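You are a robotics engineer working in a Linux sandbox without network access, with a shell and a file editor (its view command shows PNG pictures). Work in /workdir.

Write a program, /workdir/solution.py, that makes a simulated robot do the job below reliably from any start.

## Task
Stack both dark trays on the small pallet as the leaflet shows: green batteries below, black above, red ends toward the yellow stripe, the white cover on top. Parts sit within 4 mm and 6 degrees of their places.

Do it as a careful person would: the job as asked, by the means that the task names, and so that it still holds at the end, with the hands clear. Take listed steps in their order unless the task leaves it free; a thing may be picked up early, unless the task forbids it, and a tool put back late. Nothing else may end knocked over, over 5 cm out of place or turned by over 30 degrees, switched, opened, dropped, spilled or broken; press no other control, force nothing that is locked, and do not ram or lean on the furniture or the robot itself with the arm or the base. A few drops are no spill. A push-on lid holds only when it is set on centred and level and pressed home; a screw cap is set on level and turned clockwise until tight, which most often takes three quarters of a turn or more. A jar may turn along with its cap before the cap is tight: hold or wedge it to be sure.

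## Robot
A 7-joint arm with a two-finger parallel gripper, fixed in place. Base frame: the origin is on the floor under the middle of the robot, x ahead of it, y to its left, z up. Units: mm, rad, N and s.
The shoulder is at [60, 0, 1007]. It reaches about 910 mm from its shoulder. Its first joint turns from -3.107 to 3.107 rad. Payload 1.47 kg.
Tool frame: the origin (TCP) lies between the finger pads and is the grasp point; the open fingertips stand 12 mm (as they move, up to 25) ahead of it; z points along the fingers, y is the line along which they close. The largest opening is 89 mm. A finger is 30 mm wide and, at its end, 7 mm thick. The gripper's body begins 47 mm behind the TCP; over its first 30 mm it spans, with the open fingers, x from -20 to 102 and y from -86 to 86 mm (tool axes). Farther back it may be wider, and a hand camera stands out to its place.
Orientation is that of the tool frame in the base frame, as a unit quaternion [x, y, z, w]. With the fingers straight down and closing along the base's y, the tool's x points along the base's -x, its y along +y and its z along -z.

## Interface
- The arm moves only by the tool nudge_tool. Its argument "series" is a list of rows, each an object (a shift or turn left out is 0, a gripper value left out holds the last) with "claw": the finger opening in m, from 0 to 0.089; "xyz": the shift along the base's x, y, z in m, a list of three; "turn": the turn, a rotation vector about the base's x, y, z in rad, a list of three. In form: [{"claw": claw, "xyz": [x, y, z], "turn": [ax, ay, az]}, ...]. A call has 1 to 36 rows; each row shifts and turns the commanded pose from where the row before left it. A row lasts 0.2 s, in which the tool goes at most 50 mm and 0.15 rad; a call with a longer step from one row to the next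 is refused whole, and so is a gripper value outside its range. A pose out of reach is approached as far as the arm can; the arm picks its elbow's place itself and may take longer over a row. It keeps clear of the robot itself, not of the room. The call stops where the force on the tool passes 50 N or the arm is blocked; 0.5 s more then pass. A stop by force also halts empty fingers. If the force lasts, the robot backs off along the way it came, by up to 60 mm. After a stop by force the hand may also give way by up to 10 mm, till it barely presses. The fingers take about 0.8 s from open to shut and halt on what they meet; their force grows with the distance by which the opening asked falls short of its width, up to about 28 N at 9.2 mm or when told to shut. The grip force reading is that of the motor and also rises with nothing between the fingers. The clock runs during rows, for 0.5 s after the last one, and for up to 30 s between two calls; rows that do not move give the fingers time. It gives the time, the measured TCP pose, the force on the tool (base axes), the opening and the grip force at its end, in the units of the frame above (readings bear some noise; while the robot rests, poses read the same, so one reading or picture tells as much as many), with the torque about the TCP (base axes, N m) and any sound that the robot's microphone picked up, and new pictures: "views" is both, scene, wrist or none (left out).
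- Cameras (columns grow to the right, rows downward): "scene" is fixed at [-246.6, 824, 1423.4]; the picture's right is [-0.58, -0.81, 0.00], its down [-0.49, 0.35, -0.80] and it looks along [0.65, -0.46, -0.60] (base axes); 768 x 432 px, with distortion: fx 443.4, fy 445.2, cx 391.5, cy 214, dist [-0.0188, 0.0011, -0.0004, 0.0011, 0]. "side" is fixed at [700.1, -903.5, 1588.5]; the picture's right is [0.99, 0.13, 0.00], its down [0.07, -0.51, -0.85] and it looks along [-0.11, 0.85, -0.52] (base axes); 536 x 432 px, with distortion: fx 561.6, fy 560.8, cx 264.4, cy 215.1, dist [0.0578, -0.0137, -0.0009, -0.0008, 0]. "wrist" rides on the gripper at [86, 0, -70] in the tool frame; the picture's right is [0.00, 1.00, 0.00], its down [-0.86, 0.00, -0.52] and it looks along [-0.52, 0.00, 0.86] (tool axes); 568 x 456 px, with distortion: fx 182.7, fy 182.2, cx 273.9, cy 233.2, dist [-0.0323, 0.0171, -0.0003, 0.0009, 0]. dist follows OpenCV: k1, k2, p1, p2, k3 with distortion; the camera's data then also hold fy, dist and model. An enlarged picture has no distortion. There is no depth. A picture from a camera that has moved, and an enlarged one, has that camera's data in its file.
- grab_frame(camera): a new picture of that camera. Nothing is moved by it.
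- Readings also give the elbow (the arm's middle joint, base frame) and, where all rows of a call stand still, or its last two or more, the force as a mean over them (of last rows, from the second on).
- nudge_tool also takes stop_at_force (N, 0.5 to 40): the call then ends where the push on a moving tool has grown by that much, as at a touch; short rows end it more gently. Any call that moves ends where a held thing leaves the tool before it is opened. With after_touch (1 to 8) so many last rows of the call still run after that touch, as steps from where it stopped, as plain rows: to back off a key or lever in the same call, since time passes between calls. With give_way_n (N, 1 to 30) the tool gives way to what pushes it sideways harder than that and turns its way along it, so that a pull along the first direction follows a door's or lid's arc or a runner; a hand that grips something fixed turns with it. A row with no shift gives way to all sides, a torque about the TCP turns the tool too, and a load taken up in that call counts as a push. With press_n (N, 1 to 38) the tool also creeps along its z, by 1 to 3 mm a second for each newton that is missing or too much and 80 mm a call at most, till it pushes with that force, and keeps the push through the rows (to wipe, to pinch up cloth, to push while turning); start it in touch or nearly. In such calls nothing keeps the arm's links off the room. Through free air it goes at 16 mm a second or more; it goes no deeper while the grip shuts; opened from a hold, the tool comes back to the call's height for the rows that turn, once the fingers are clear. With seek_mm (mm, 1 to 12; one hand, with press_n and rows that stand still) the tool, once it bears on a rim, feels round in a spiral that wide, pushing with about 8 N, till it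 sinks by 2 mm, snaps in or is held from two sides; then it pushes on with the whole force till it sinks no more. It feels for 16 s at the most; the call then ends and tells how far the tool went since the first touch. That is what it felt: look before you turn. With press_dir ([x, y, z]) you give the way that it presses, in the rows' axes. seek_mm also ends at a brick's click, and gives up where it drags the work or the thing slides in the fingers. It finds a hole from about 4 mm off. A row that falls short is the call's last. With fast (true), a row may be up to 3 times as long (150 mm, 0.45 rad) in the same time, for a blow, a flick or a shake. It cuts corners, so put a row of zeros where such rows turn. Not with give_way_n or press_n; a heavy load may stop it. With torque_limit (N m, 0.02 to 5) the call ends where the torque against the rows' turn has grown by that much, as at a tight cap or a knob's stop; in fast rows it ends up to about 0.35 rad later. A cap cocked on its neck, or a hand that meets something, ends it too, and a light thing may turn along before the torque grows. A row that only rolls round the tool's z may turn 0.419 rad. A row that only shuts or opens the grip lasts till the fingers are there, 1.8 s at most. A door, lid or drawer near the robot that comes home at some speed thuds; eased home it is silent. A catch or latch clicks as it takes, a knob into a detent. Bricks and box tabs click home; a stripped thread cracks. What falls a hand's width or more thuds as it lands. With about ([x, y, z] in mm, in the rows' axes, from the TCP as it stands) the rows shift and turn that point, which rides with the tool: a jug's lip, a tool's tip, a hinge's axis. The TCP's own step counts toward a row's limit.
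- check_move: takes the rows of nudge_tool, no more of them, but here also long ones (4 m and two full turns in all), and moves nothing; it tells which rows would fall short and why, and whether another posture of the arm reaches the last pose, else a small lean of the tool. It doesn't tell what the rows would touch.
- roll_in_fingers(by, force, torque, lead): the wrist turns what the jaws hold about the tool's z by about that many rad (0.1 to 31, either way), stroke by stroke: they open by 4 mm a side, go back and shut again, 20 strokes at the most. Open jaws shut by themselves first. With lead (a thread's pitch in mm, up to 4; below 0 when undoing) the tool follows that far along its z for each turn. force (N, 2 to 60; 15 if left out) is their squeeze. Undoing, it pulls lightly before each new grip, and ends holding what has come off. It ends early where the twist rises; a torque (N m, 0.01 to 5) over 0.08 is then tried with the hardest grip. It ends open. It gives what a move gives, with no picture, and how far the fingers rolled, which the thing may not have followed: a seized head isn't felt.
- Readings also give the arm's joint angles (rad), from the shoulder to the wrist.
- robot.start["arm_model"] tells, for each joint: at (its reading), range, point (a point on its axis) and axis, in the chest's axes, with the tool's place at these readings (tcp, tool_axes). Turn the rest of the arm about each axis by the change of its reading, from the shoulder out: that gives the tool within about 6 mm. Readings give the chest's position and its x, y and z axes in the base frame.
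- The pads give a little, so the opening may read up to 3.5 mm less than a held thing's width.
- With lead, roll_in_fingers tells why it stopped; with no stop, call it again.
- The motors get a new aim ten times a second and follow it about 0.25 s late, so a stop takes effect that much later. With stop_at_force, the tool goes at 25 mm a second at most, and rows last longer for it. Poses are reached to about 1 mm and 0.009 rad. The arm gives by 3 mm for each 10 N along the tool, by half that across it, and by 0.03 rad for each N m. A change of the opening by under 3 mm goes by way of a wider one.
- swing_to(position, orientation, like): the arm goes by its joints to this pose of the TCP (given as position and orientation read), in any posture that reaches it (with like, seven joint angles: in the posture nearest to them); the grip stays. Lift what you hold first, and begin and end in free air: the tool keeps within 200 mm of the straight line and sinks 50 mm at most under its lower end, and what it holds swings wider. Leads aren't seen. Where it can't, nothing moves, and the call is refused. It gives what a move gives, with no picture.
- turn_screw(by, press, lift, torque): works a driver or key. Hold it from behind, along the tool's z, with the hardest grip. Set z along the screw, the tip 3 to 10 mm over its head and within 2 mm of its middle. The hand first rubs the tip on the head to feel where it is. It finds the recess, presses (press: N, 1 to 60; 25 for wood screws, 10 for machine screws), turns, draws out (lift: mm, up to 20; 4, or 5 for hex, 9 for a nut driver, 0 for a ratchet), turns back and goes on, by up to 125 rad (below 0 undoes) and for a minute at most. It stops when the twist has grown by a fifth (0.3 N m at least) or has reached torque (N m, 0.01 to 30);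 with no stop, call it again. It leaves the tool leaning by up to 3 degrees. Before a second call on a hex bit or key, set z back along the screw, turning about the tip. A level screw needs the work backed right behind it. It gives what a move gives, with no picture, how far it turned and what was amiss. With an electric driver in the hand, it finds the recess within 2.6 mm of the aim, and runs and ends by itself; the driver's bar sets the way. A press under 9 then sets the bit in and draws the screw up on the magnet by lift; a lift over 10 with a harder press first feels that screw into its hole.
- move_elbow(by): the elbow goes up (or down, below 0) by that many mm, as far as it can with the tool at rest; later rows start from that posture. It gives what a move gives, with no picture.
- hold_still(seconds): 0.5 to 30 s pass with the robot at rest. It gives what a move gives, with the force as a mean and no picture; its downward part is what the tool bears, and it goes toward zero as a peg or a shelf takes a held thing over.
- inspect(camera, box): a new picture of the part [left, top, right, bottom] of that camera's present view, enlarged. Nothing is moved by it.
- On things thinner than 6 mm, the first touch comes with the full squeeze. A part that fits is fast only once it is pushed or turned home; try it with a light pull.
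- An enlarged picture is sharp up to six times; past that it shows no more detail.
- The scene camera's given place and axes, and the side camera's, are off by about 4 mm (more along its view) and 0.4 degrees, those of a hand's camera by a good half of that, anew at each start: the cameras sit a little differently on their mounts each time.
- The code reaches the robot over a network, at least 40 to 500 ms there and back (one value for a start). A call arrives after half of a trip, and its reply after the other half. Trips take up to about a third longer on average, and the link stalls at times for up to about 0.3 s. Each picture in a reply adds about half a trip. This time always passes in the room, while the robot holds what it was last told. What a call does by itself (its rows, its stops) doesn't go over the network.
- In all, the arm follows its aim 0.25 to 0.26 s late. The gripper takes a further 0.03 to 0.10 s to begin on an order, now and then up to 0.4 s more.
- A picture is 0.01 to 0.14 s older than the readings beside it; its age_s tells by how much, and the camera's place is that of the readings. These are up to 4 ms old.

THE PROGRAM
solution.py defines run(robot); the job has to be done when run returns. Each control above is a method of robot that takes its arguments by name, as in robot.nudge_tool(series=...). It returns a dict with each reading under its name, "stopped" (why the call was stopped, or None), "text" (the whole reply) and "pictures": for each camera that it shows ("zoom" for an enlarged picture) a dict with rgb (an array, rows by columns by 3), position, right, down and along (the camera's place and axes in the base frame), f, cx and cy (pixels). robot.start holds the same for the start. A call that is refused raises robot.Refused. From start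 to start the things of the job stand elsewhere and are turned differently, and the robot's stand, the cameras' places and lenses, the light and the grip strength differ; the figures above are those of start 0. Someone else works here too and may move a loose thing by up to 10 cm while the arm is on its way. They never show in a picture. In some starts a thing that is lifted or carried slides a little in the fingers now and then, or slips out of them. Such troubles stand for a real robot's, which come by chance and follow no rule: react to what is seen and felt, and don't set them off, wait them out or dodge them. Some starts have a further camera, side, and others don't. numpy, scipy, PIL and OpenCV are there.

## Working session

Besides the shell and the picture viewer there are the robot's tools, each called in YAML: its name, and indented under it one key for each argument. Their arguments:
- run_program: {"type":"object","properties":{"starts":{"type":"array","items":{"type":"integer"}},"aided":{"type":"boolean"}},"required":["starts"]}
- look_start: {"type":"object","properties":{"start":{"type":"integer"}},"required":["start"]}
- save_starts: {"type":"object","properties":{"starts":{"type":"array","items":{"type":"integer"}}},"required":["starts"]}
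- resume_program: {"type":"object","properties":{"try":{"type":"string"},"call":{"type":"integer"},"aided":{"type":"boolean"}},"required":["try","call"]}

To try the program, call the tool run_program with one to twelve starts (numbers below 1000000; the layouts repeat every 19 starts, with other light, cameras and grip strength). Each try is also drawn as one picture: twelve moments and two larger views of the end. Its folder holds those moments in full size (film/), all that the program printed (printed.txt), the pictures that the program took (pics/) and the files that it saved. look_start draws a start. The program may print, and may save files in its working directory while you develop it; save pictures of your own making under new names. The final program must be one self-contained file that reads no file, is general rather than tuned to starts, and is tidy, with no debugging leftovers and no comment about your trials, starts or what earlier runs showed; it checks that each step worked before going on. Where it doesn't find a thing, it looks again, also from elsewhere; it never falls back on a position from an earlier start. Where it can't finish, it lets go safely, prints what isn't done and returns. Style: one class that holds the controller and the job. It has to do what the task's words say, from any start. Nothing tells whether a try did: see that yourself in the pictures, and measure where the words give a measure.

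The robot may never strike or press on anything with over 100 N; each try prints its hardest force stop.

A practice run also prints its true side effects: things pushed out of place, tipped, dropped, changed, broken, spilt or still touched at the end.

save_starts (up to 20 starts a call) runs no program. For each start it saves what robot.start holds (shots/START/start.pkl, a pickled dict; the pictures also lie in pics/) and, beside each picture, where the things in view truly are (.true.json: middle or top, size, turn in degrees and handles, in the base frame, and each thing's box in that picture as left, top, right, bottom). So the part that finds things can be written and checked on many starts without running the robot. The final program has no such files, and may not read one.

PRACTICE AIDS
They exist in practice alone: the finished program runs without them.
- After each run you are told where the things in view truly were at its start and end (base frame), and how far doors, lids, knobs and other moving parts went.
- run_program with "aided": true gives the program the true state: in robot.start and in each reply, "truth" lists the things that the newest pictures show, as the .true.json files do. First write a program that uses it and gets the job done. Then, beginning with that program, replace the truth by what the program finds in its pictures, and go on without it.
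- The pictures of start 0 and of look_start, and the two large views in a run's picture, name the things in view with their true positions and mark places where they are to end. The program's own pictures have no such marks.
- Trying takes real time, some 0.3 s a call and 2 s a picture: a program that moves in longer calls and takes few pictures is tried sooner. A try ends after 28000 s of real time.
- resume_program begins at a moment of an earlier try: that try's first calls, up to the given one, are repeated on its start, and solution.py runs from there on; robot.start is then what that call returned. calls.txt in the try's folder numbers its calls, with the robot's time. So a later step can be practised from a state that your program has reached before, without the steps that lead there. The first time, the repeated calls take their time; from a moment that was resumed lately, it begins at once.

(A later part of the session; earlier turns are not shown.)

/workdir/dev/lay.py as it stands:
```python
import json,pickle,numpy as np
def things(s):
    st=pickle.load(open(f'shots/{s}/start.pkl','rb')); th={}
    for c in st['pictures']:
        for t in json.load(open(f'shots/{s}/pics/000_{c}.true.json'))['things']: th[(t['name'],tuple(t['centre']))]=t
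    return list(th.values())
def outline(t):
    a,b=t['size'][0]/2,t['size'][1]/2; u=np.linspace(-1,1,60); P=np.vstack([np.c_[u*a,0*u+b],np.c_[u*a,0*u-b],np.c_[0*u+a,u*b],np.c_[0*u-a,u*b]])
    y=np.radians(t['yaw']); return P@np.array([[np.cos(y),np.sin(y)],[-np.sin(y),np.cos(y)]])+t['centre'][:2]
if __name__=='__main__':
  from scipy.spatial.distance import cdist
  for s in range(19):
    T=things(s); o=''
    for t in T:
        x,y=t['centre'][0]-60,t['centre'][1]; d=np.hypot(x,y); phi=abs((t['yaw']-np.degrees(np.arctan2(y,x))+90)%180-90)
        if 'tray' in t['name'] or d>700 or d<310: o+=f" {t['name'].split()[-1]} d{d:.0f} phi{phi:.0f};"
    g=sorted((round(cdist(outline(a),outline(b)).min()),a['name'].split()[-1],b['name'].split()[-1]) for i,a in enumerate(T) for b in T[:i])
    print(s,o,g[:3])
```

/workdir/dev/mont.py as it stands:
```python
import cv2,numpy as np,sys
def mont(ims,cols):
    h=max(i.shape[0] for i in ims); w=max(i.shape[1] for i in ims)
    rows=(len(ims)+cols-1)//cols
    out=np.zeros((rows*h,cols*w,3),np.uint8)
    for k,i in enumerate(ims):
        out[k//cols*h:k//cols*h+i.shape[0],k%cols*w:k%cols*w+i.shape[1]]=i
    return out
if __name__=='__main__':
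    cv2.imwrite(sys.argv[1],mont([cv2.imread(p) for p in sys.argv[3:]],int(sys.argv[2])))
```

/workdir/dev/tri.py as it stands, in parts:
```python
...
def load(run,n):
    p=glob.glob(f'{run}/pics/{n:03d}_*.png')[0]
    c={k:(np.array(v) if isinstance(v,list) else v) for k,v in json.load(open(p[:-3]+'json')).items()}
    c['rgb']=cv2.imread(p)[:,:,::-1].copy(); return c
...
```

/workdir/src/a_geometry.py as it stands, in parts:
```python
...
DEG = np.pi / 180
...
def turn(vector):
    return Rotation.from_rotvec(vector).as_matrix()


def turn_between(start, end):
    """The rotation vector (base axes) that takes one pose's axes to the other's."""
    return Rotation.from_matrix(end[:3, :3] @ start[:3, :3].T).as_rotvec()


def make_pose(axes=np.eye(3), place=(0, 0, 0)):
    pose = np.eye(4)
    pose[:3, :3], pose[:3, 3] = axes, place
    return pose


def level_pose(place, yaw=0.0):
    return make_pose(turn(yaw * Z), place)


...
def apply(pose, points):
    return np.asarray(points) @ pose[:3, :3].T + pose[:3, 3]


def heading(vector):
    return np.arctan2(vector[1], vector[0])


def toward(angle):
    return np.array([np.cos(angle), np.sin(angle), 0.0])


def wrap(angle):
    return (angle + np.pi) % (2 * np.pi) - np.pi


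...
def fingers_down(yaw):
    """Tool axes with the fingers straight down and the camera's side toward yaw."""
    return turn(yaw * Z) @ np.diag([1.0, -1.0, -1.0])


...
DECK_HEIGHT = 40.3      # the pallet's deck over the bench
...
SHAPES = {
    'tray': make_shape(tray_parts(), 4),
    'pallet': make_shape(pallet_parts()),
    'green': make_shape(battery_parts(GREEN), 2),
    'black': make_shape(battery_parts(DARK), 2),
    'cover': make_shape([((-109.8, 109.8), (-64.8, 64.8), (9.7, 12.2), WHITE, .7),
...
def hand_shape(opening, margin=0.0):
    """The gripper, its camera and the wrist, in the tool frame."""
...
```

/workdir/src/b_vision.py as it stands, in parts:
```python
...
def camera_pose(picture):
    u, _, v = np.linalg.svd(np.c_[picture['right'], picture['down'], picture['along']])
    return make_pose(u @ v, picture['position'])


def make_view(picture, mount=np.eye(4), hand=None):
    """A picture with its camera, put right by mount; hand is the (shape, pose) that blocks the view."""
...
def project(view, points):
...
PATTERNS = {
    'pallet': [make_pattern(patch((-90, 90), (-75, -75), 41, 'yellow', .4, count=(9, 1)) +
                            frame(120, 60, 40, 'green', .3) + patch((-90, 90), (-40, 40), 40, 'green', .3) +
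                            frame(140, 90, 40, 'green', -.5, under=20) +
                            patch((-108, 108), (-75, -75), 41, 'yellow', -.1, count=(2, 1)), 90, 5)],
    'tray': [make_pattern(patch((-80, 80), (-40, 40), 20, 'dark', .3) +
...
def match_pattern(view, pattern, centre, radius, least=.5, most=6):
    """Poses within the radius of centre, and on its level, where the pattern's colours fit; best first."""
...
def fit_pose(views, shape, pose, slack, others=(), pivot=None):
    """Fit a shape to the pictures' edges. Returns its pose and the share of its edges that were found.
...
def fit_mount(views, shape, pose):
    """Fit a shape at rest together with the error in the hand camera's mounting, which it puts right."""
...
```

View /workdir/v/m.png

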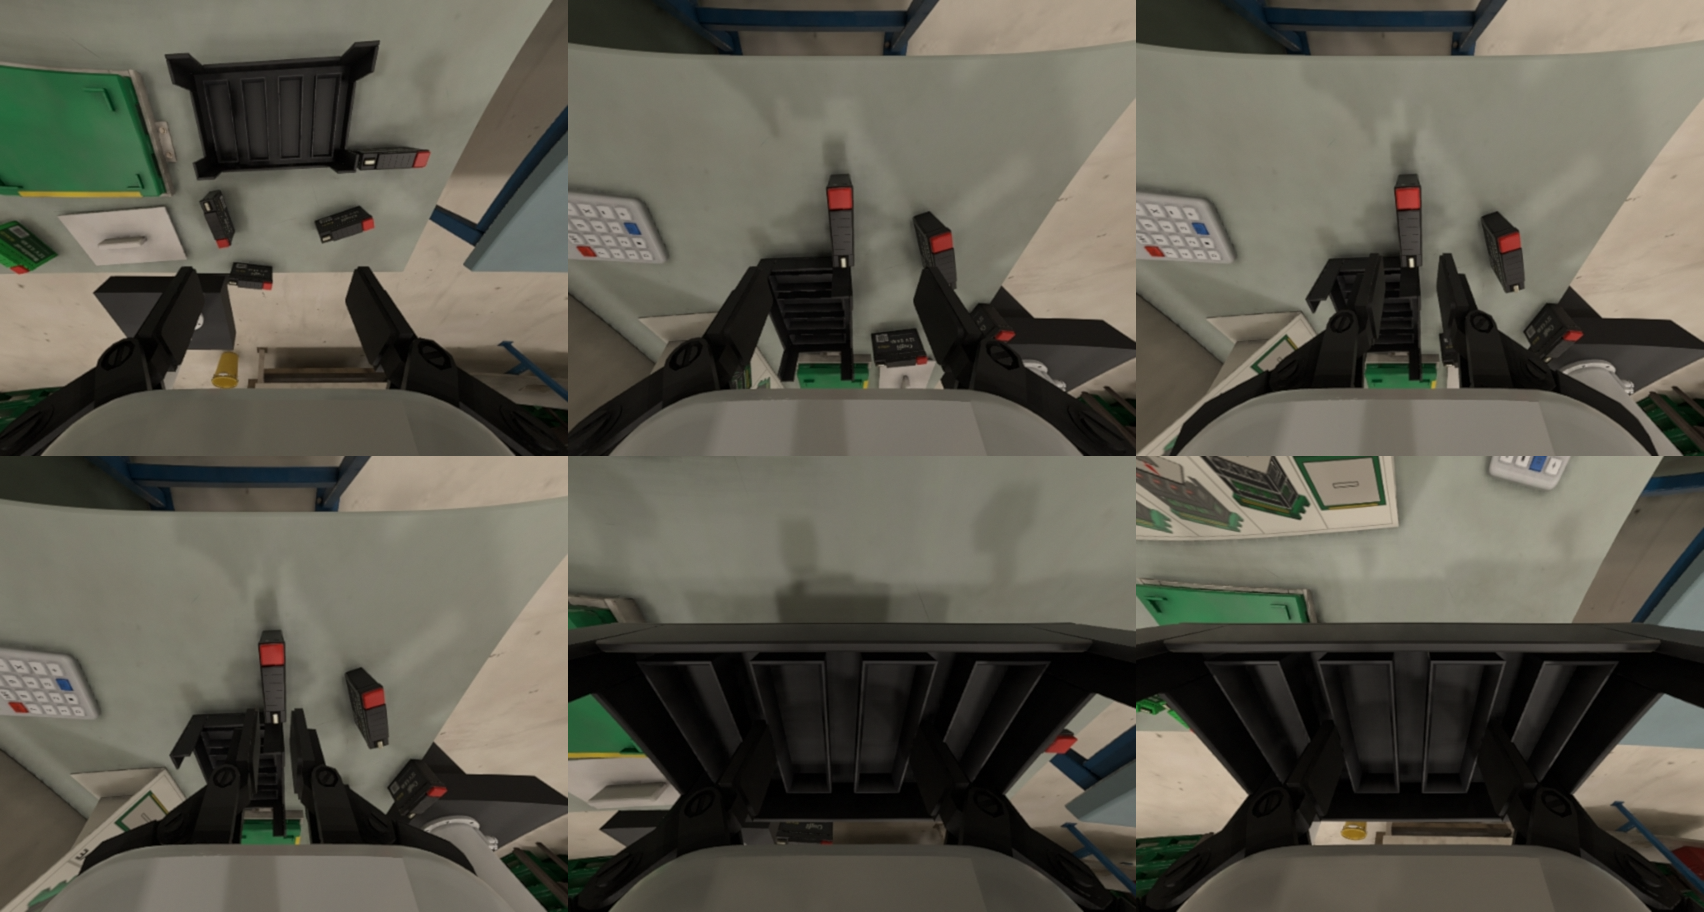

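```bash
cd /workdir/dev; df -h /workdir | tail -1; tail -12 runs/006_start17/printed.txt | cut -c1-700; head -20 runs/006_start17/calls.txt | cut -c1-200; python3 - <<'E'
import pickle,numpy as np
from lay import things
for s in range(19):
    st=pickle.load(open(f'shots/{s}/start.pkl','rb'))
    T=things(s); P=[t for t in T if 'pallet' in t['name']]
    az=[np.degrees(np.arctan2(t['centre'][1],t['centre'][0]-60)) for t in T if any(k in t['name'] for k in('tray','battery','cover'))]
    print(s,st['position'],st['chest position'],np.array(st['arm_model']['point'][1])+st['chest position'],list(st['pictures']),round(min(az)),round(max(az)),[(t['name'],t['centre'],t['size'],t['yaw']) for t in T if not any(k in t['name'] for k in('tray','battery','cover'))] if s<3 else '')
print(st.keys())
E
```

```text
/dev/vda        252G  1.5G   80G   2% /
[0. 0. 0.][0. 0. 0.] err [ 0.   0.5 -0.3] [ 0.6 -4.4 -1.8] 44.0 
[0. 0. 0.][ 0.   0.  -1.2] err [-0.4  0.9  1. ] [-4. -0. -4.] 45.3 
[0. 0. 0.][0. 0. 0.] err [-0.5  0.4  0.5] [-4. -0.  2.] 46.9 
[-100. -300.    0.][0. 0. 0.] err [1.5 1.2 0.4] [-4. -0.  2.] 49.9 
[0. 0. 0.][0. 0. 0.] err [0.7 0.4 0.3] [-4. -0.  2.] 52.2 
{'stopped': None, 'text': 'would fall short: row 1 (row 1: the arm is stretched; short by 160.0 mm and 0.0 rad; no clear posture reaches the last pose from here)', 'would fall short': 'row 1 (row 1: the arm is stretched; short by 160.0 mm and 0.0 rad; no clear posture reaches the last pose from here)', 'pictures': {}}
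{'stopped': None, 'text': 'every row is in reach', 'every row is in reach': '', 'pictures': {}}
{'stopped': None, 'text': 'would fall short: row 1 (row 1: joint 7 at its end (1 is at the shoulder); short by 1.0 mm and 0.576 rad; another posture of the arm reaches the last pose)', 'would fall short': 'row 1 (row 1: joint 7 at its end (1 is at the shoulder); short by 1.0 mm and 0.576 rad; another posture of the arm reaches the last pose)', 'pictures': {}}
side [480.0, -329.9, 1080.3] [0.861, 0.404, -0.281, 0.13]
side [480.4, -329.8, 1080.7] [0.322, 0.895, -0.291, -0.106]
scene [380.2, 250.1, 1079.9] [0.877, -0.244, -0.398, -0.112]
scene [379.9, 249.8, 1080.2] [0.793, 0.448, -0.203, -0.36]
1 3.7 s swing_to
2 4.7 s nudge_tool
3 6.6 s nudge_tool
4 8.1 s nudge_tool
5 9.1 s nudge_tool
6 11.0 s nudge_tool
7 12.0 s nudge_tool
8 13.0 s nudge_tool
9 13.9 s nudge_tool
10 14.9 s nudge_tool
11 15.9 s nudge_tool
12 16.9 s nudge_tool
13 17.8 s nudge_tool
14 18.8 s nudge_tool
15 19.7 s nudge_tool
16 20.7 s nudge_tool
17 21.6 s nudge_tool
18 22.6 s nudge_tool
19 23.7 s nudge_tool
20 24.6 s nudge_tool
0 [383.0, 52.3, 1077.5] [0.1, 0.0, 1006.9] [  60.1    0.  1006.9] ['scene', 'wrist', 'side'] -2 84 []
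1 [390.7, -100.5, 1086.9] [-0.1, -0.1, 1007.1] [ 5.9900e+01 -1.0000e-01  1.0071e+03] ['scene', 'wrist', 'side'] -13 83 []
2 [244.8, 282.8, 1083.8] [0.0, -0.1, 1007.0] [ 6.000e+01 -1.000e-01  1.007e+03] ['scene', 'wrist', 'side'] -3 75 []
3 [51.5, 412.9, 1022.3] [0.0, -0.2, 1007.1] [ 6.0000e+01 -2.0000e-01  1.0071e+03] ['scene', 'wrist', 'side'] 4 90 
4 [388.4, 51.7, 1053.1] [-0.1, 0.1, 1007.2] [5.9900e+01 1.0000e-01 1.0072e+03] ['scene', 'wrist', 'side'] -11 69 
5 [286.8, 299.5, 1071.9] [0.1, 0.0, 1006.8] [  60.1    0.  1006.8] ['scene', 'wrist', 'side'] -1 97 
6 [474.0, 245.5, 1003.6] [-0.1, -0.0, 1007.0] [  59.9    0.  1007. ] ['scene', 'wrist', 'side'] -65 39 
7 [396.5, 357.8, 1051.9] [0.0, 0.0, 1007.1] [  60.     0.  1007.1] ['scene', 'wrist', 'side'] -6 81 
8 [298.5, 320.6, 1014.7] [-0.2, -0.1, 1007.0] [ 5.980e+01 -1.000e-01  1.007e+03] ['scene', 'wrist', 'side'] -11 79 
9 [365.2, 19.0, 1098.5] [0.1, -0.1, 1007.0] [ 6.010e+01 -1.000e-01  1.007e+03] ['scene', 'wrist', 'side'] -7 73 
10 [373.5, -13.2, 1082.2] [0.1, 0.1, 1007.0] [6.010e+01 1.000e-01 1.007e+03] ['scene', 'wrist', 'side'] -8 80 
11 [86.5, 466.6, 1065.0] [0.1, 0.0, 1007.0] [  60.1    0.  1007. ] ['scene', 'wrist', 'side'] -8 92 
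12 [-31.1, 520.9, 1056.2] [0.1, 0.0, 1007.0] [  60.1    0.  1007. ] ['scene', 'wrist', 'side'] -1 92 
13 [240.9, 453.2, 1008.4] [0.0, -0.1, 1007.1] [ 6.0000e+01 -1.0000e-01  1.0071e+03] ['scene', 'wrist', 'side'] -11 86 
14 [391.7, -4.3, 1078.1] [-0.0, -0.0, 1007.0] [  60.    0. 1007.] ['scene', 'wrist', 'side'] -10 83 
15 [421.7, 9.0, 1076.3] [-0.0, 0.1, 1006.9] [6.0000e+01 1.0000e-01 1.0069e+03] ['scene', 'wrist', 'side'] -51 44 
16 [37.7, 450.3, 1068.1] [-0.0, -0.1, 1007.1] [ 6.0000e+01 -1.0000e-01  1.0071e+03] ['scene', 'wrist', 'side'] 7 97 
17 [457.6, -37.3, 1093.5] [0.1, 0.1, 1007.0] [6.010e+01 1.000e-01 1.007e+03] ['scene', 'wrist', 'side'] -51 64 
18 [125.2, 418.4, 1018.5] [-0.1, -0.2, 1007.1] [ 5.9900e+01 -2.0000e-01  1.0071e+03] ['scene', 'wrist', 'side'] -6 87 
dict_keys(['stopped', 'text', 'clock', 'position', 'orientation', 'wrist_force', 'torque', 'width', 'grasp_force', 'joint angles', 'elbow', 'chest position', 'chest axes', 'pictures', 'arm_model'])
```

```bash
cd /workdir; cat > src/c_paths.py <<'E'
# ---------------------------------------------------------------- the arm's reach and its paths

SHOULDER = np.array([60.0, 0.0, 1007.0])
CAMERA = np.array([86.0, 0.0, -70.0])       # the wrist camera in the tool frame
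WIDE_OPEN = 89.0


def azimuth(place):
    return heading(place - SHOULDER)


def spare_reach(pose):
    """How much farther the arm could stretch with the tool at this pose."""
    fingers = pose[:3, 2]
    arm = pose[:3, 3] - 247 * fingers - SHOULDER
    along = arm @ fingers
    return 649 - np.hypot(along, norm(arm - along * fingers) - 76)


def within_reach(pose, spare=12.0):
    """The pose, leaned outward about the TCP as far as it takes to reach it."""
    axis, leaned = np.cross(toward(azimuth(pose[:3, 3])), Z), pose
    for _ in range(20):
        missing = spare - spare_reach(leaned)
        if missing < .05:
            break
        leaned = make_pose(turn(missing / 260 * axis) @ leaned[:3, :3], pose[:3, 3])
    return leaned


def straight(start, end, step, angle=.1):
    shift, swing = end[:3, 3] - start[:3, 3], turn_between(start, end)
    count = int(max(norm(shift) / step, norm(swing) / angle)) + 1
    return [make_pose(turn(share * swing) @ start[:3, :3], start[:3, 3] + share * shift)
            for share in np.arange(1, count + 1) / count]


def to_polar(pose, twist_near=0.0):
    """A tool pose as radius, azimuth, height, the hand's twist from facing outward, and its two tilts."""
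    place = pose[:3, 3]
    yaw = np.arctan2(pose[1, 0] + pose[0, 1], pose[0, 0] - pose[1, 1])
    tilt = Rotation.from_matrix(fingers_down(yaw).T @ pose[:3, :3]).as_rotvec()
    twist = twist_near + wrap(yaw - azimuth(place) - twist_near)
    return np.r_[norm((place - SHOULDER)[:2]), azimuth(place), place[2], twist, tilt[:2]]


def from_polar(radius, angle, height, twist, tilt_x=0.0, tilt_y=0.0):
    return make_pose(fingers_down(angle + twist) @ turn([tilt_x, tilt_y, 0]),
                     np.r_[(SHOULDER + radius * toward(angle))[:2], height])


def curved(knots, step=32.0, angle=.1):
    """Tool poses along a line through polar knots; such a line never winds the wrist up."""
    poses = []
    for a, b in zip(knots, knots[1:]):
        change = b - a
        length = norm([change[0], change[1] * max(a[0], b[0]), change[2]])
        count = int(np.ceil(max(length / step, norm([change[1] + change[3], *change[4:]]) / angle) - .01))
        poses += [within_reach(from_polar(*(a + change * (k + 1) / count))) for k in range(count)]
    return poses


def looking_at(target, axes, distance, slant=12 * DEG):
    """The tool pose with these axes whose camera has the target in the open part of its view."""
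    return make_pose(axes, target - axes @ (CAMERA + distance * np.array([-np.sin(slant), 0, np.cos(slant)])))


E
cat > dev/collect.py <<'E'
class Collect:
    def __init__(self, robot):
        self.robot=robot; self.mount=np.eye(4); self.note(robot.start)
        self.lens=robot.start['pictures']['wrist']; self.offset=inv(self.tool)@camera_pose(self.lens)
    def note(self, reply):
        self.reply=reply
        self.tool=make_pose(Rotation.from_quat(reply['orientation']).as_matrix(), reply['position'])
    def follow(self, poses, **options):
        poses=[self.tool]+poses
        rows=[{'xyz':list((b[:3,3]-a[:3,3])/1000),'turn':list(turn_between(a,b))} for a,b in zip(poses,poses[1:])]
        for k in range(0,len(rows),36):
            self.note(self.robot.nudge_tool(series=rows[k:k+36],**options))
            if self.reply['stopped']: print('STOP',self.reply['stopped']); return False
        e=self.tool[:3,3]-poses[-1][:3,3]
        print('err',e,np.round(turn_between(poses[-1],self.tool)/DEG,2),'j',np.round(self.reply['joint angles'],2).tolist(),'elbow',self.reply['elbow'],'tw',round(to_polar(self.tool)[3],2),'spare',round(spare_reach(self.tool)))
        return True
    def travel(self, goal):
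        a=to_polar(self.tool,-self.reply['joint angles'][6]); b=to_polar(goal)
        self.follow(curved([a,b]))
    def view(self,picture):
        return make_view(picture,self.mount,(hand_shape(round(self.reply['width']),3),self.tool))
    def zoom(self,shape,pose,pad=15):
        lens=make_view(self.lens); lens.pose=self.tool@self.offset@self.mount
        corners=shape.corners+np.sign(shape.corners-shape.corners.mean(0))*pad
        px=project(lens,apply(pose,corners)); lo=px.min(0).clip(0,lens.size-40); hi=px.max(0).clip(lo+40,lens.size)
        return self.view(self.robot.inspect(camera='wrist',box=[int(v) for v in (*lo,*hi)])['pictures']['zoom'])
def run(robot):
    import time
    robot=Recorder(robot)
    np.set_printoptions(precision=1,suppress=True)
    c=Collect(robot)
    v=make_view(robot.start['pictures']['scene'])
    pallet=match_pattern(v,PATTERNS['pallet'][0],np.array([60,0,740.]),900)[0][1]
    az=azimuth(pallet[:3,3]); deck=pallet[:3,3]+DECK_HEIGHT*Z
    home=from_polar(450,az,1080,0)
    c.note(robot.swing_to(position=list(home[:3,3]),orientation=list(Rotation.from_matrix(home[:3,:3]).as_quat()),like=[az,0,0,1.9,0,1.25,0]))
    views=[]
    for twist,tilt in ((0,(0,0)),(0,(0,25)),(90,(0,0)),(90,(0,25)),(-90,(0,25)),(-90,(0,0))):
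        axes=fingers_down(az+twist*DEG)@turn(np.r_[tilt,0]*DEG)
        c.travel(within_reach(looking_at(deck,axes,270)))
        views.append(c.zoom(SHAPES['pallet'],pallet,25))
        if len(views)==1:
            pallet,sup=fit_pose(views,SHAPES['pallet'],pallet,np.array([30,30,8,0,0,4*DEG])); deck=pallet[:3,3]+DECK_HEIGHT*Z
            print('pallet',pallet[:3,3],sup)
    t=time.time(); pallet,c.mount=fit_mount(views,SHAPES['pallet'],pallet)
    print('pallet',pallet[:3,3],heading(pallet[:3,0])/DEG,'mount',c.mount[:3,3],Rotation.from_matrix(c.mount[:3,:3]).as_rotvec()*1000,time.time()-t)
    pickle.dump((pallet,c.mount),open('cal.pkl','wb'))
    for k in (-2,-1,0,1,2):
        c.travel(from_polar(540,az+k*24*DEG,1080,-90*DEG))
        robot.grab_frame(camera='wrist')
    T={}
    for t in robot.start['truth']: T[(t['name'],tuple(t['centre']))]=t
    T=sorted(T.values(),key=lambda t:-azimuth(np.array(t['centre'])))
    nb={}
    for t in T:
        kind=next((k for k in ('tray','green','black','cover') if k in t['name']),None)
        if kind is None: continue
        nb[kind]=nb.get(kind,0)+1
        if nb[kind]>2: continue
        pose=level_pose([*t['centre'][:2],740],t['yaw']*DEG)
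        yaw=t['yaw']*DEG+(np.pi/2 if kind=='tray' else 0)
        a=azimuth(pose[:3,3])
        if kind in('tray','cover') or norm((pose[:3,3]-SHOULDER)[:2])>650: yaw=a+wrap(2*(yaw-a))/2
        goal=within_reach(make_pose(fingers_down(yaw),pose[:3,3]+Z*{'tray':170,'cover':150}.get(kind,165)))
        b=to_polar(goal); a0=to_polar(c.tool,-c.reply['joint angles'][6])
        up=a0.copy(); up[2]=1050; over=b.copy(); over[2]=1050
        c.follow(curved([a0,up,over,b]))
        robot.grab_frame(camera='wrist'); c.zoom(SHAPES[kind],pose)
    robot.save()
E
cat > dev/recorder.py <<'E'
import pickle
class Recorder:
    def __init__(s,robot):
        s._r=robot; s.start=robot.start; s.Refused=robot.Refused; s.log=[('start',{},s._strip(robot.start))]
    def _strip(s,o):
        o=dict(o); o['pictures']={k:{a:b for a,b in p.items() if a!='rgb'} for k,p in o.get('pictures',{}).items()}; return o
    def __getattr__(s,name):
        f=getattr(s._r,name)
        def g(**k):
            try: o=f(**k)
            except s.Refused as e:
                s.log.append((name,k,{'refused':str(e),'pictures':{}})); raise
            s.log.append((name,k,s._strip(o)))
            if len(s.log)%25==0: s.save()
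            return o
        return g
    def save(s): pickle.dump(s.log,open('log.pkl','wb'))
E
cat src/a_geometry.py src/b_vision.py src/c_paths.py dev/recorder.py dev/collect.py > solution.py; python3 -c "
exec(open('solution.py').read())
p=from_polar(500,.3,900,2.,.1,-.3); print(to_polar(p)); print(spare_reach(within_reach(from_polar(860,.3,900,0))), to_polar(within_reach(from_polar(860,.3,900,0))))"
```

```text
[ 5.e+02  3.e-01  9.e+02  2.e+00  1.e-01 -3.e-01]
11.96717996463235 [ 8.60000000e+02  3.00000000e-01  9.00000000e+02  0.00000000e+00
 -3.10424143e-17  7.45422141e-01]
```

run_program:
  starts: [0]
  aided: true

```text
start 0: the program ran to its end; ended at 97 s after 44 calls; force stops 0; side effects: none; picture: runs/007_start0/film.png
truly, at the start (base frame, mm): dark pocket tray middle [341.0, 678.0, 780.0], turned 97.0 degrees; slim green battery middle [301.0, 374.0, 769.0], turned 130.0 degrees; slim green battery middle [129.0, 621.0, 769.0], turned 27.0 degrees; slim green battery middle [233.0, 489.0, 769.0], turned 135.0 degrees; slim green battery middle [359.0, 441.0, 769.0], turned 136.0 degrees; dark pocket tray middle [856.0, 78.0, 780.0], turned -111.0 degrees; slim black battery middle [618.0, 110.0, 769.0], turned -102.0 degrees; slim black battery middle [716.0, 223.0, 769.0], turned -159.0 degrees; slim black battery middle [722.0, -25.0, 769.0], turned -37.0 degrees; slim black battery middle [578.0, 36.0, 769.0], turned 136.0 degrees; stack cover middle [468.0, 211.0, 759.0], turned -50.0 degrees
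truly, at the end (base frame, mm): dark pocket tray middle [341.0, 678.0, 780.0], turned 97.0 degrees; slim green battery middle [301.0, 374.0, 769.0], turned 130.0 degrees; slim green battery middle [129.0, 621.0, 769.0], turned 27.0 degrees; slim green battery middle [233.0, 489.0, 769.0], turned 135.0 degrees; slim green battery middle [359.0, 441.0, 769.0], turned 136.0 degrees; dark pocket tray middle [856.0, 78.0, 780.0], turned -111.0 degrees; slim black battery middle [618.0, 110.0, 769.0], turned -102.0 degrees; slim black battery middle [716.0, 223.0, 769.0], turned -159.0 degrees; slim black battery middle [722.0, -25.0, 769.0], turned -37.0 degrees; slim black battery middle [578.0, 36.0, 769.0], turned 136.0 degrees; stack cover middle [468.0, 211.0, 759.0], turned -50.0 degrees; calculator middle [1138.0, 247.0, 750.0], turned -53.0 degrees; small pallet middle [583.0, 371.0, 763.0], turned -45.0 degrees
err [0.2 0.1 0.1] [0.1 0.  0.1] j [0.65, 0.48, -0.04, 1.38, 0.02, 1.28, -0.01] elbow [208.7, 109.3, 1243.9] tw 0.0 spare 76
pallet [583.2 368.9 737.1] 0.9732590529247909
err [0.1 0.6 0.1] [ 0.3 -0.1 -0.1] j [0.65, -0.01, -0.04, 2.31, 0.01, 0.4, -0.01] elbow [101.1, 27.6, 1302.9] tw 0.0 spare 271
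err [-0.6 -1.2 -0.7] [-0.1 -0.1 -0.3] j [0.52, 0.62, 0.07, 1.17, -0.04, 1.35, -1.6] elbow [240.2, 109.3, 1214.6] tw 1.62 spare 47
err [2.  2.1 1. ] [ 0.3 -0.2  0.2] j [0.2, 0.83, 0.19, 0.94, 0.28, 1.5, -1.9] elbow [305.4, 58.9, 1165.3] tw 1.75 spare 24
err [-1.6 -1.4 -0.3] [-0.1  0.   0.2] j [1.23, 0.85, -0.58, 1.02, -0.01, 1.45, 1.76] elbow [171.3, 226.2, 1166.5] tw -1.73 spare 30
err [-0.7  1.6 -0. ] [ 0.   0.  -0.2] j [0.95, 0.67, -0.46, 1.15, 0.28, 1.38, 1.48] elbow [205.0, 163.5, 1205.8] tw -1.62 spare 46
pallet [584.4 371.1 739. ] -45.36033390681808 mount [-0.8 -1.6 -3. ] [-1.9 -2.9  4.3] 0.5271594524383545
err [ 0.  -2.2 -0.3] [ 0.1 -0.3 -0.2] j [0.48, 0.31, -0.87, 1.44, 0.24, 1.49, 1.41] elbow [185.8, 20.5, 1277.5] tw -1.57 spare 86
err [-0.8  0.8  1.1] [-0.1  0.1  0.2] j [0.74, 0.27, -0.65, 1.44, 0.16, 1.49, 1.46] elbow [166.9, 56.1, 1277.8] tw -1.57 spare 85
err [ 0.8 -0.8 -0.2] [-0.3  0.  -0. ] j [1.03, 0.25, -0.49, 1.44, 0.12, 1.49, 1.49] elbow [142.7, 88.7, 1277.4] tw -1.57 spare 85
err [ 1.4  1.1 -1. ] [0.1 0.1 0. ] j [1.26, 0.23, -0.26, 1.44, 0.06, 1.48, 1.53] elbow [107.2, 105.7, 1280.5] tw -1.57 spare 85
err [-1.5  0.7 -0.3] [ 0.   0.1 -0. ] j [1.56, 0.22, -0.12, 1.44, 0.03, 1.48, 1.56] elbow [67.3, 117.7, 1280.2] tw -1.57 spare 85
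err [ 1.9 -3.   0.4] [-0.1 -0.   0.1] j [1.5, 0.57, -0.06, 1.43, 0.03, 1.14, 0.96] elbow [77.6, 203.5, 1225.3] tw -0.98 spare 83
err [-2.4  1.8  1.8] [-0.1  0.1 -0.3] j [1.16, 0.23, 0.08, 1.94, -0.02, 0.98, -1.1] elbow [103.6, 107.1, 1280.4] tw 1.11 spare 181
err [ 1.   0.6 -3.7] [ 0.1 -0.1  0.2] j [1.27, 0.99, -0.22, 0.78, 0.19, 1.24, 0.98] elbow [152.6, 258.4, 1124.4] tw -1.05 spare 12
err [-0.3 -1.2  3.2] [ 0.2  0.3 -0.1] j [0.92, 0.06, -0.45, 2.2, 0.04, 0.89, 1.32] elbow [118.5, 37.2, 1295.4] tw -1.35 spare 243
err [ 0.7  2.7 -0.8] [ 0.4 -0.4  0.2] j [0.45, 0.94, -0.28, 0.84, 0.23, 1.38, -0.13] elbow [307.1, 105.1, 1139.6] tw 0.04 spare 16
err [-0.4 -1.3 -0.6] [0.3 0.2 0.1] j [0.77, 0.48, -0.69, 1.71, 0.34, 1.08, 1.75] elbow [206.9, 93.0, 1249.9] tw -1.97 spare 135
err [-1.3  0.7 -1. ] [-0.  -0.3 -0.1] j [0.26, 1.04, -0.36, 0.81, 0.38, 0.91, 0.33] elbow [334.0, 50.2, 1109.5] tw -0.47 spare 14
```

```bash
cd /workdir; ls runs/007_start0 runs/007_start0/pics | tr '\n' ' '; python3 dev/mont.py v/m.png 4 $(ls runs/007_start0/pics/*.png | sed -n 4,19p)
```

```text
runs/007_start0: cal.pkl calls.txt film film.png log.pkl pics printed.txt solution.py  runs/007_start0/pics: 000_scene.json 000_scene.png 000_side.json 000_side.png 000_wrist.json 000_wrist.png 004_zoom.json 004_zoom.png 006_zoom.json 006_zoom.png 009_zoom.json 009_zoom.png 011_zoom.json 011_zoom.png 014_zoom.json 014_zoom.png 016_zoom.json 016_zoom.png 019_wrist.json 019_wrist.png 021_wrist.json 021_wrist.png 024_wrist.json 024_wrist.png 026_wrist.json 026_wrist.png 029_wrist.json 029_wrist.png 031_wrist.json 031_wrist.png 032_zoom.json 032_zoom.png 035_wrist.json 035_wrist.png 036_zoom.json 036_zoom.png 039_wrist.json 039_wrist.png 040_zoom.json 040_zoom.png 043_wrist.json 043_wrist.png 044_zoom.json 044_zoom.png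 047_wrist.json 047_wrist.png 048_zoom.json 048_zoom.png 051_wrist.json 051_wrist.png 052_zoom.json 052_zoom.png 055_wrist.json 055_wrist.png 056_zoom.json 056_zoom.png 
```

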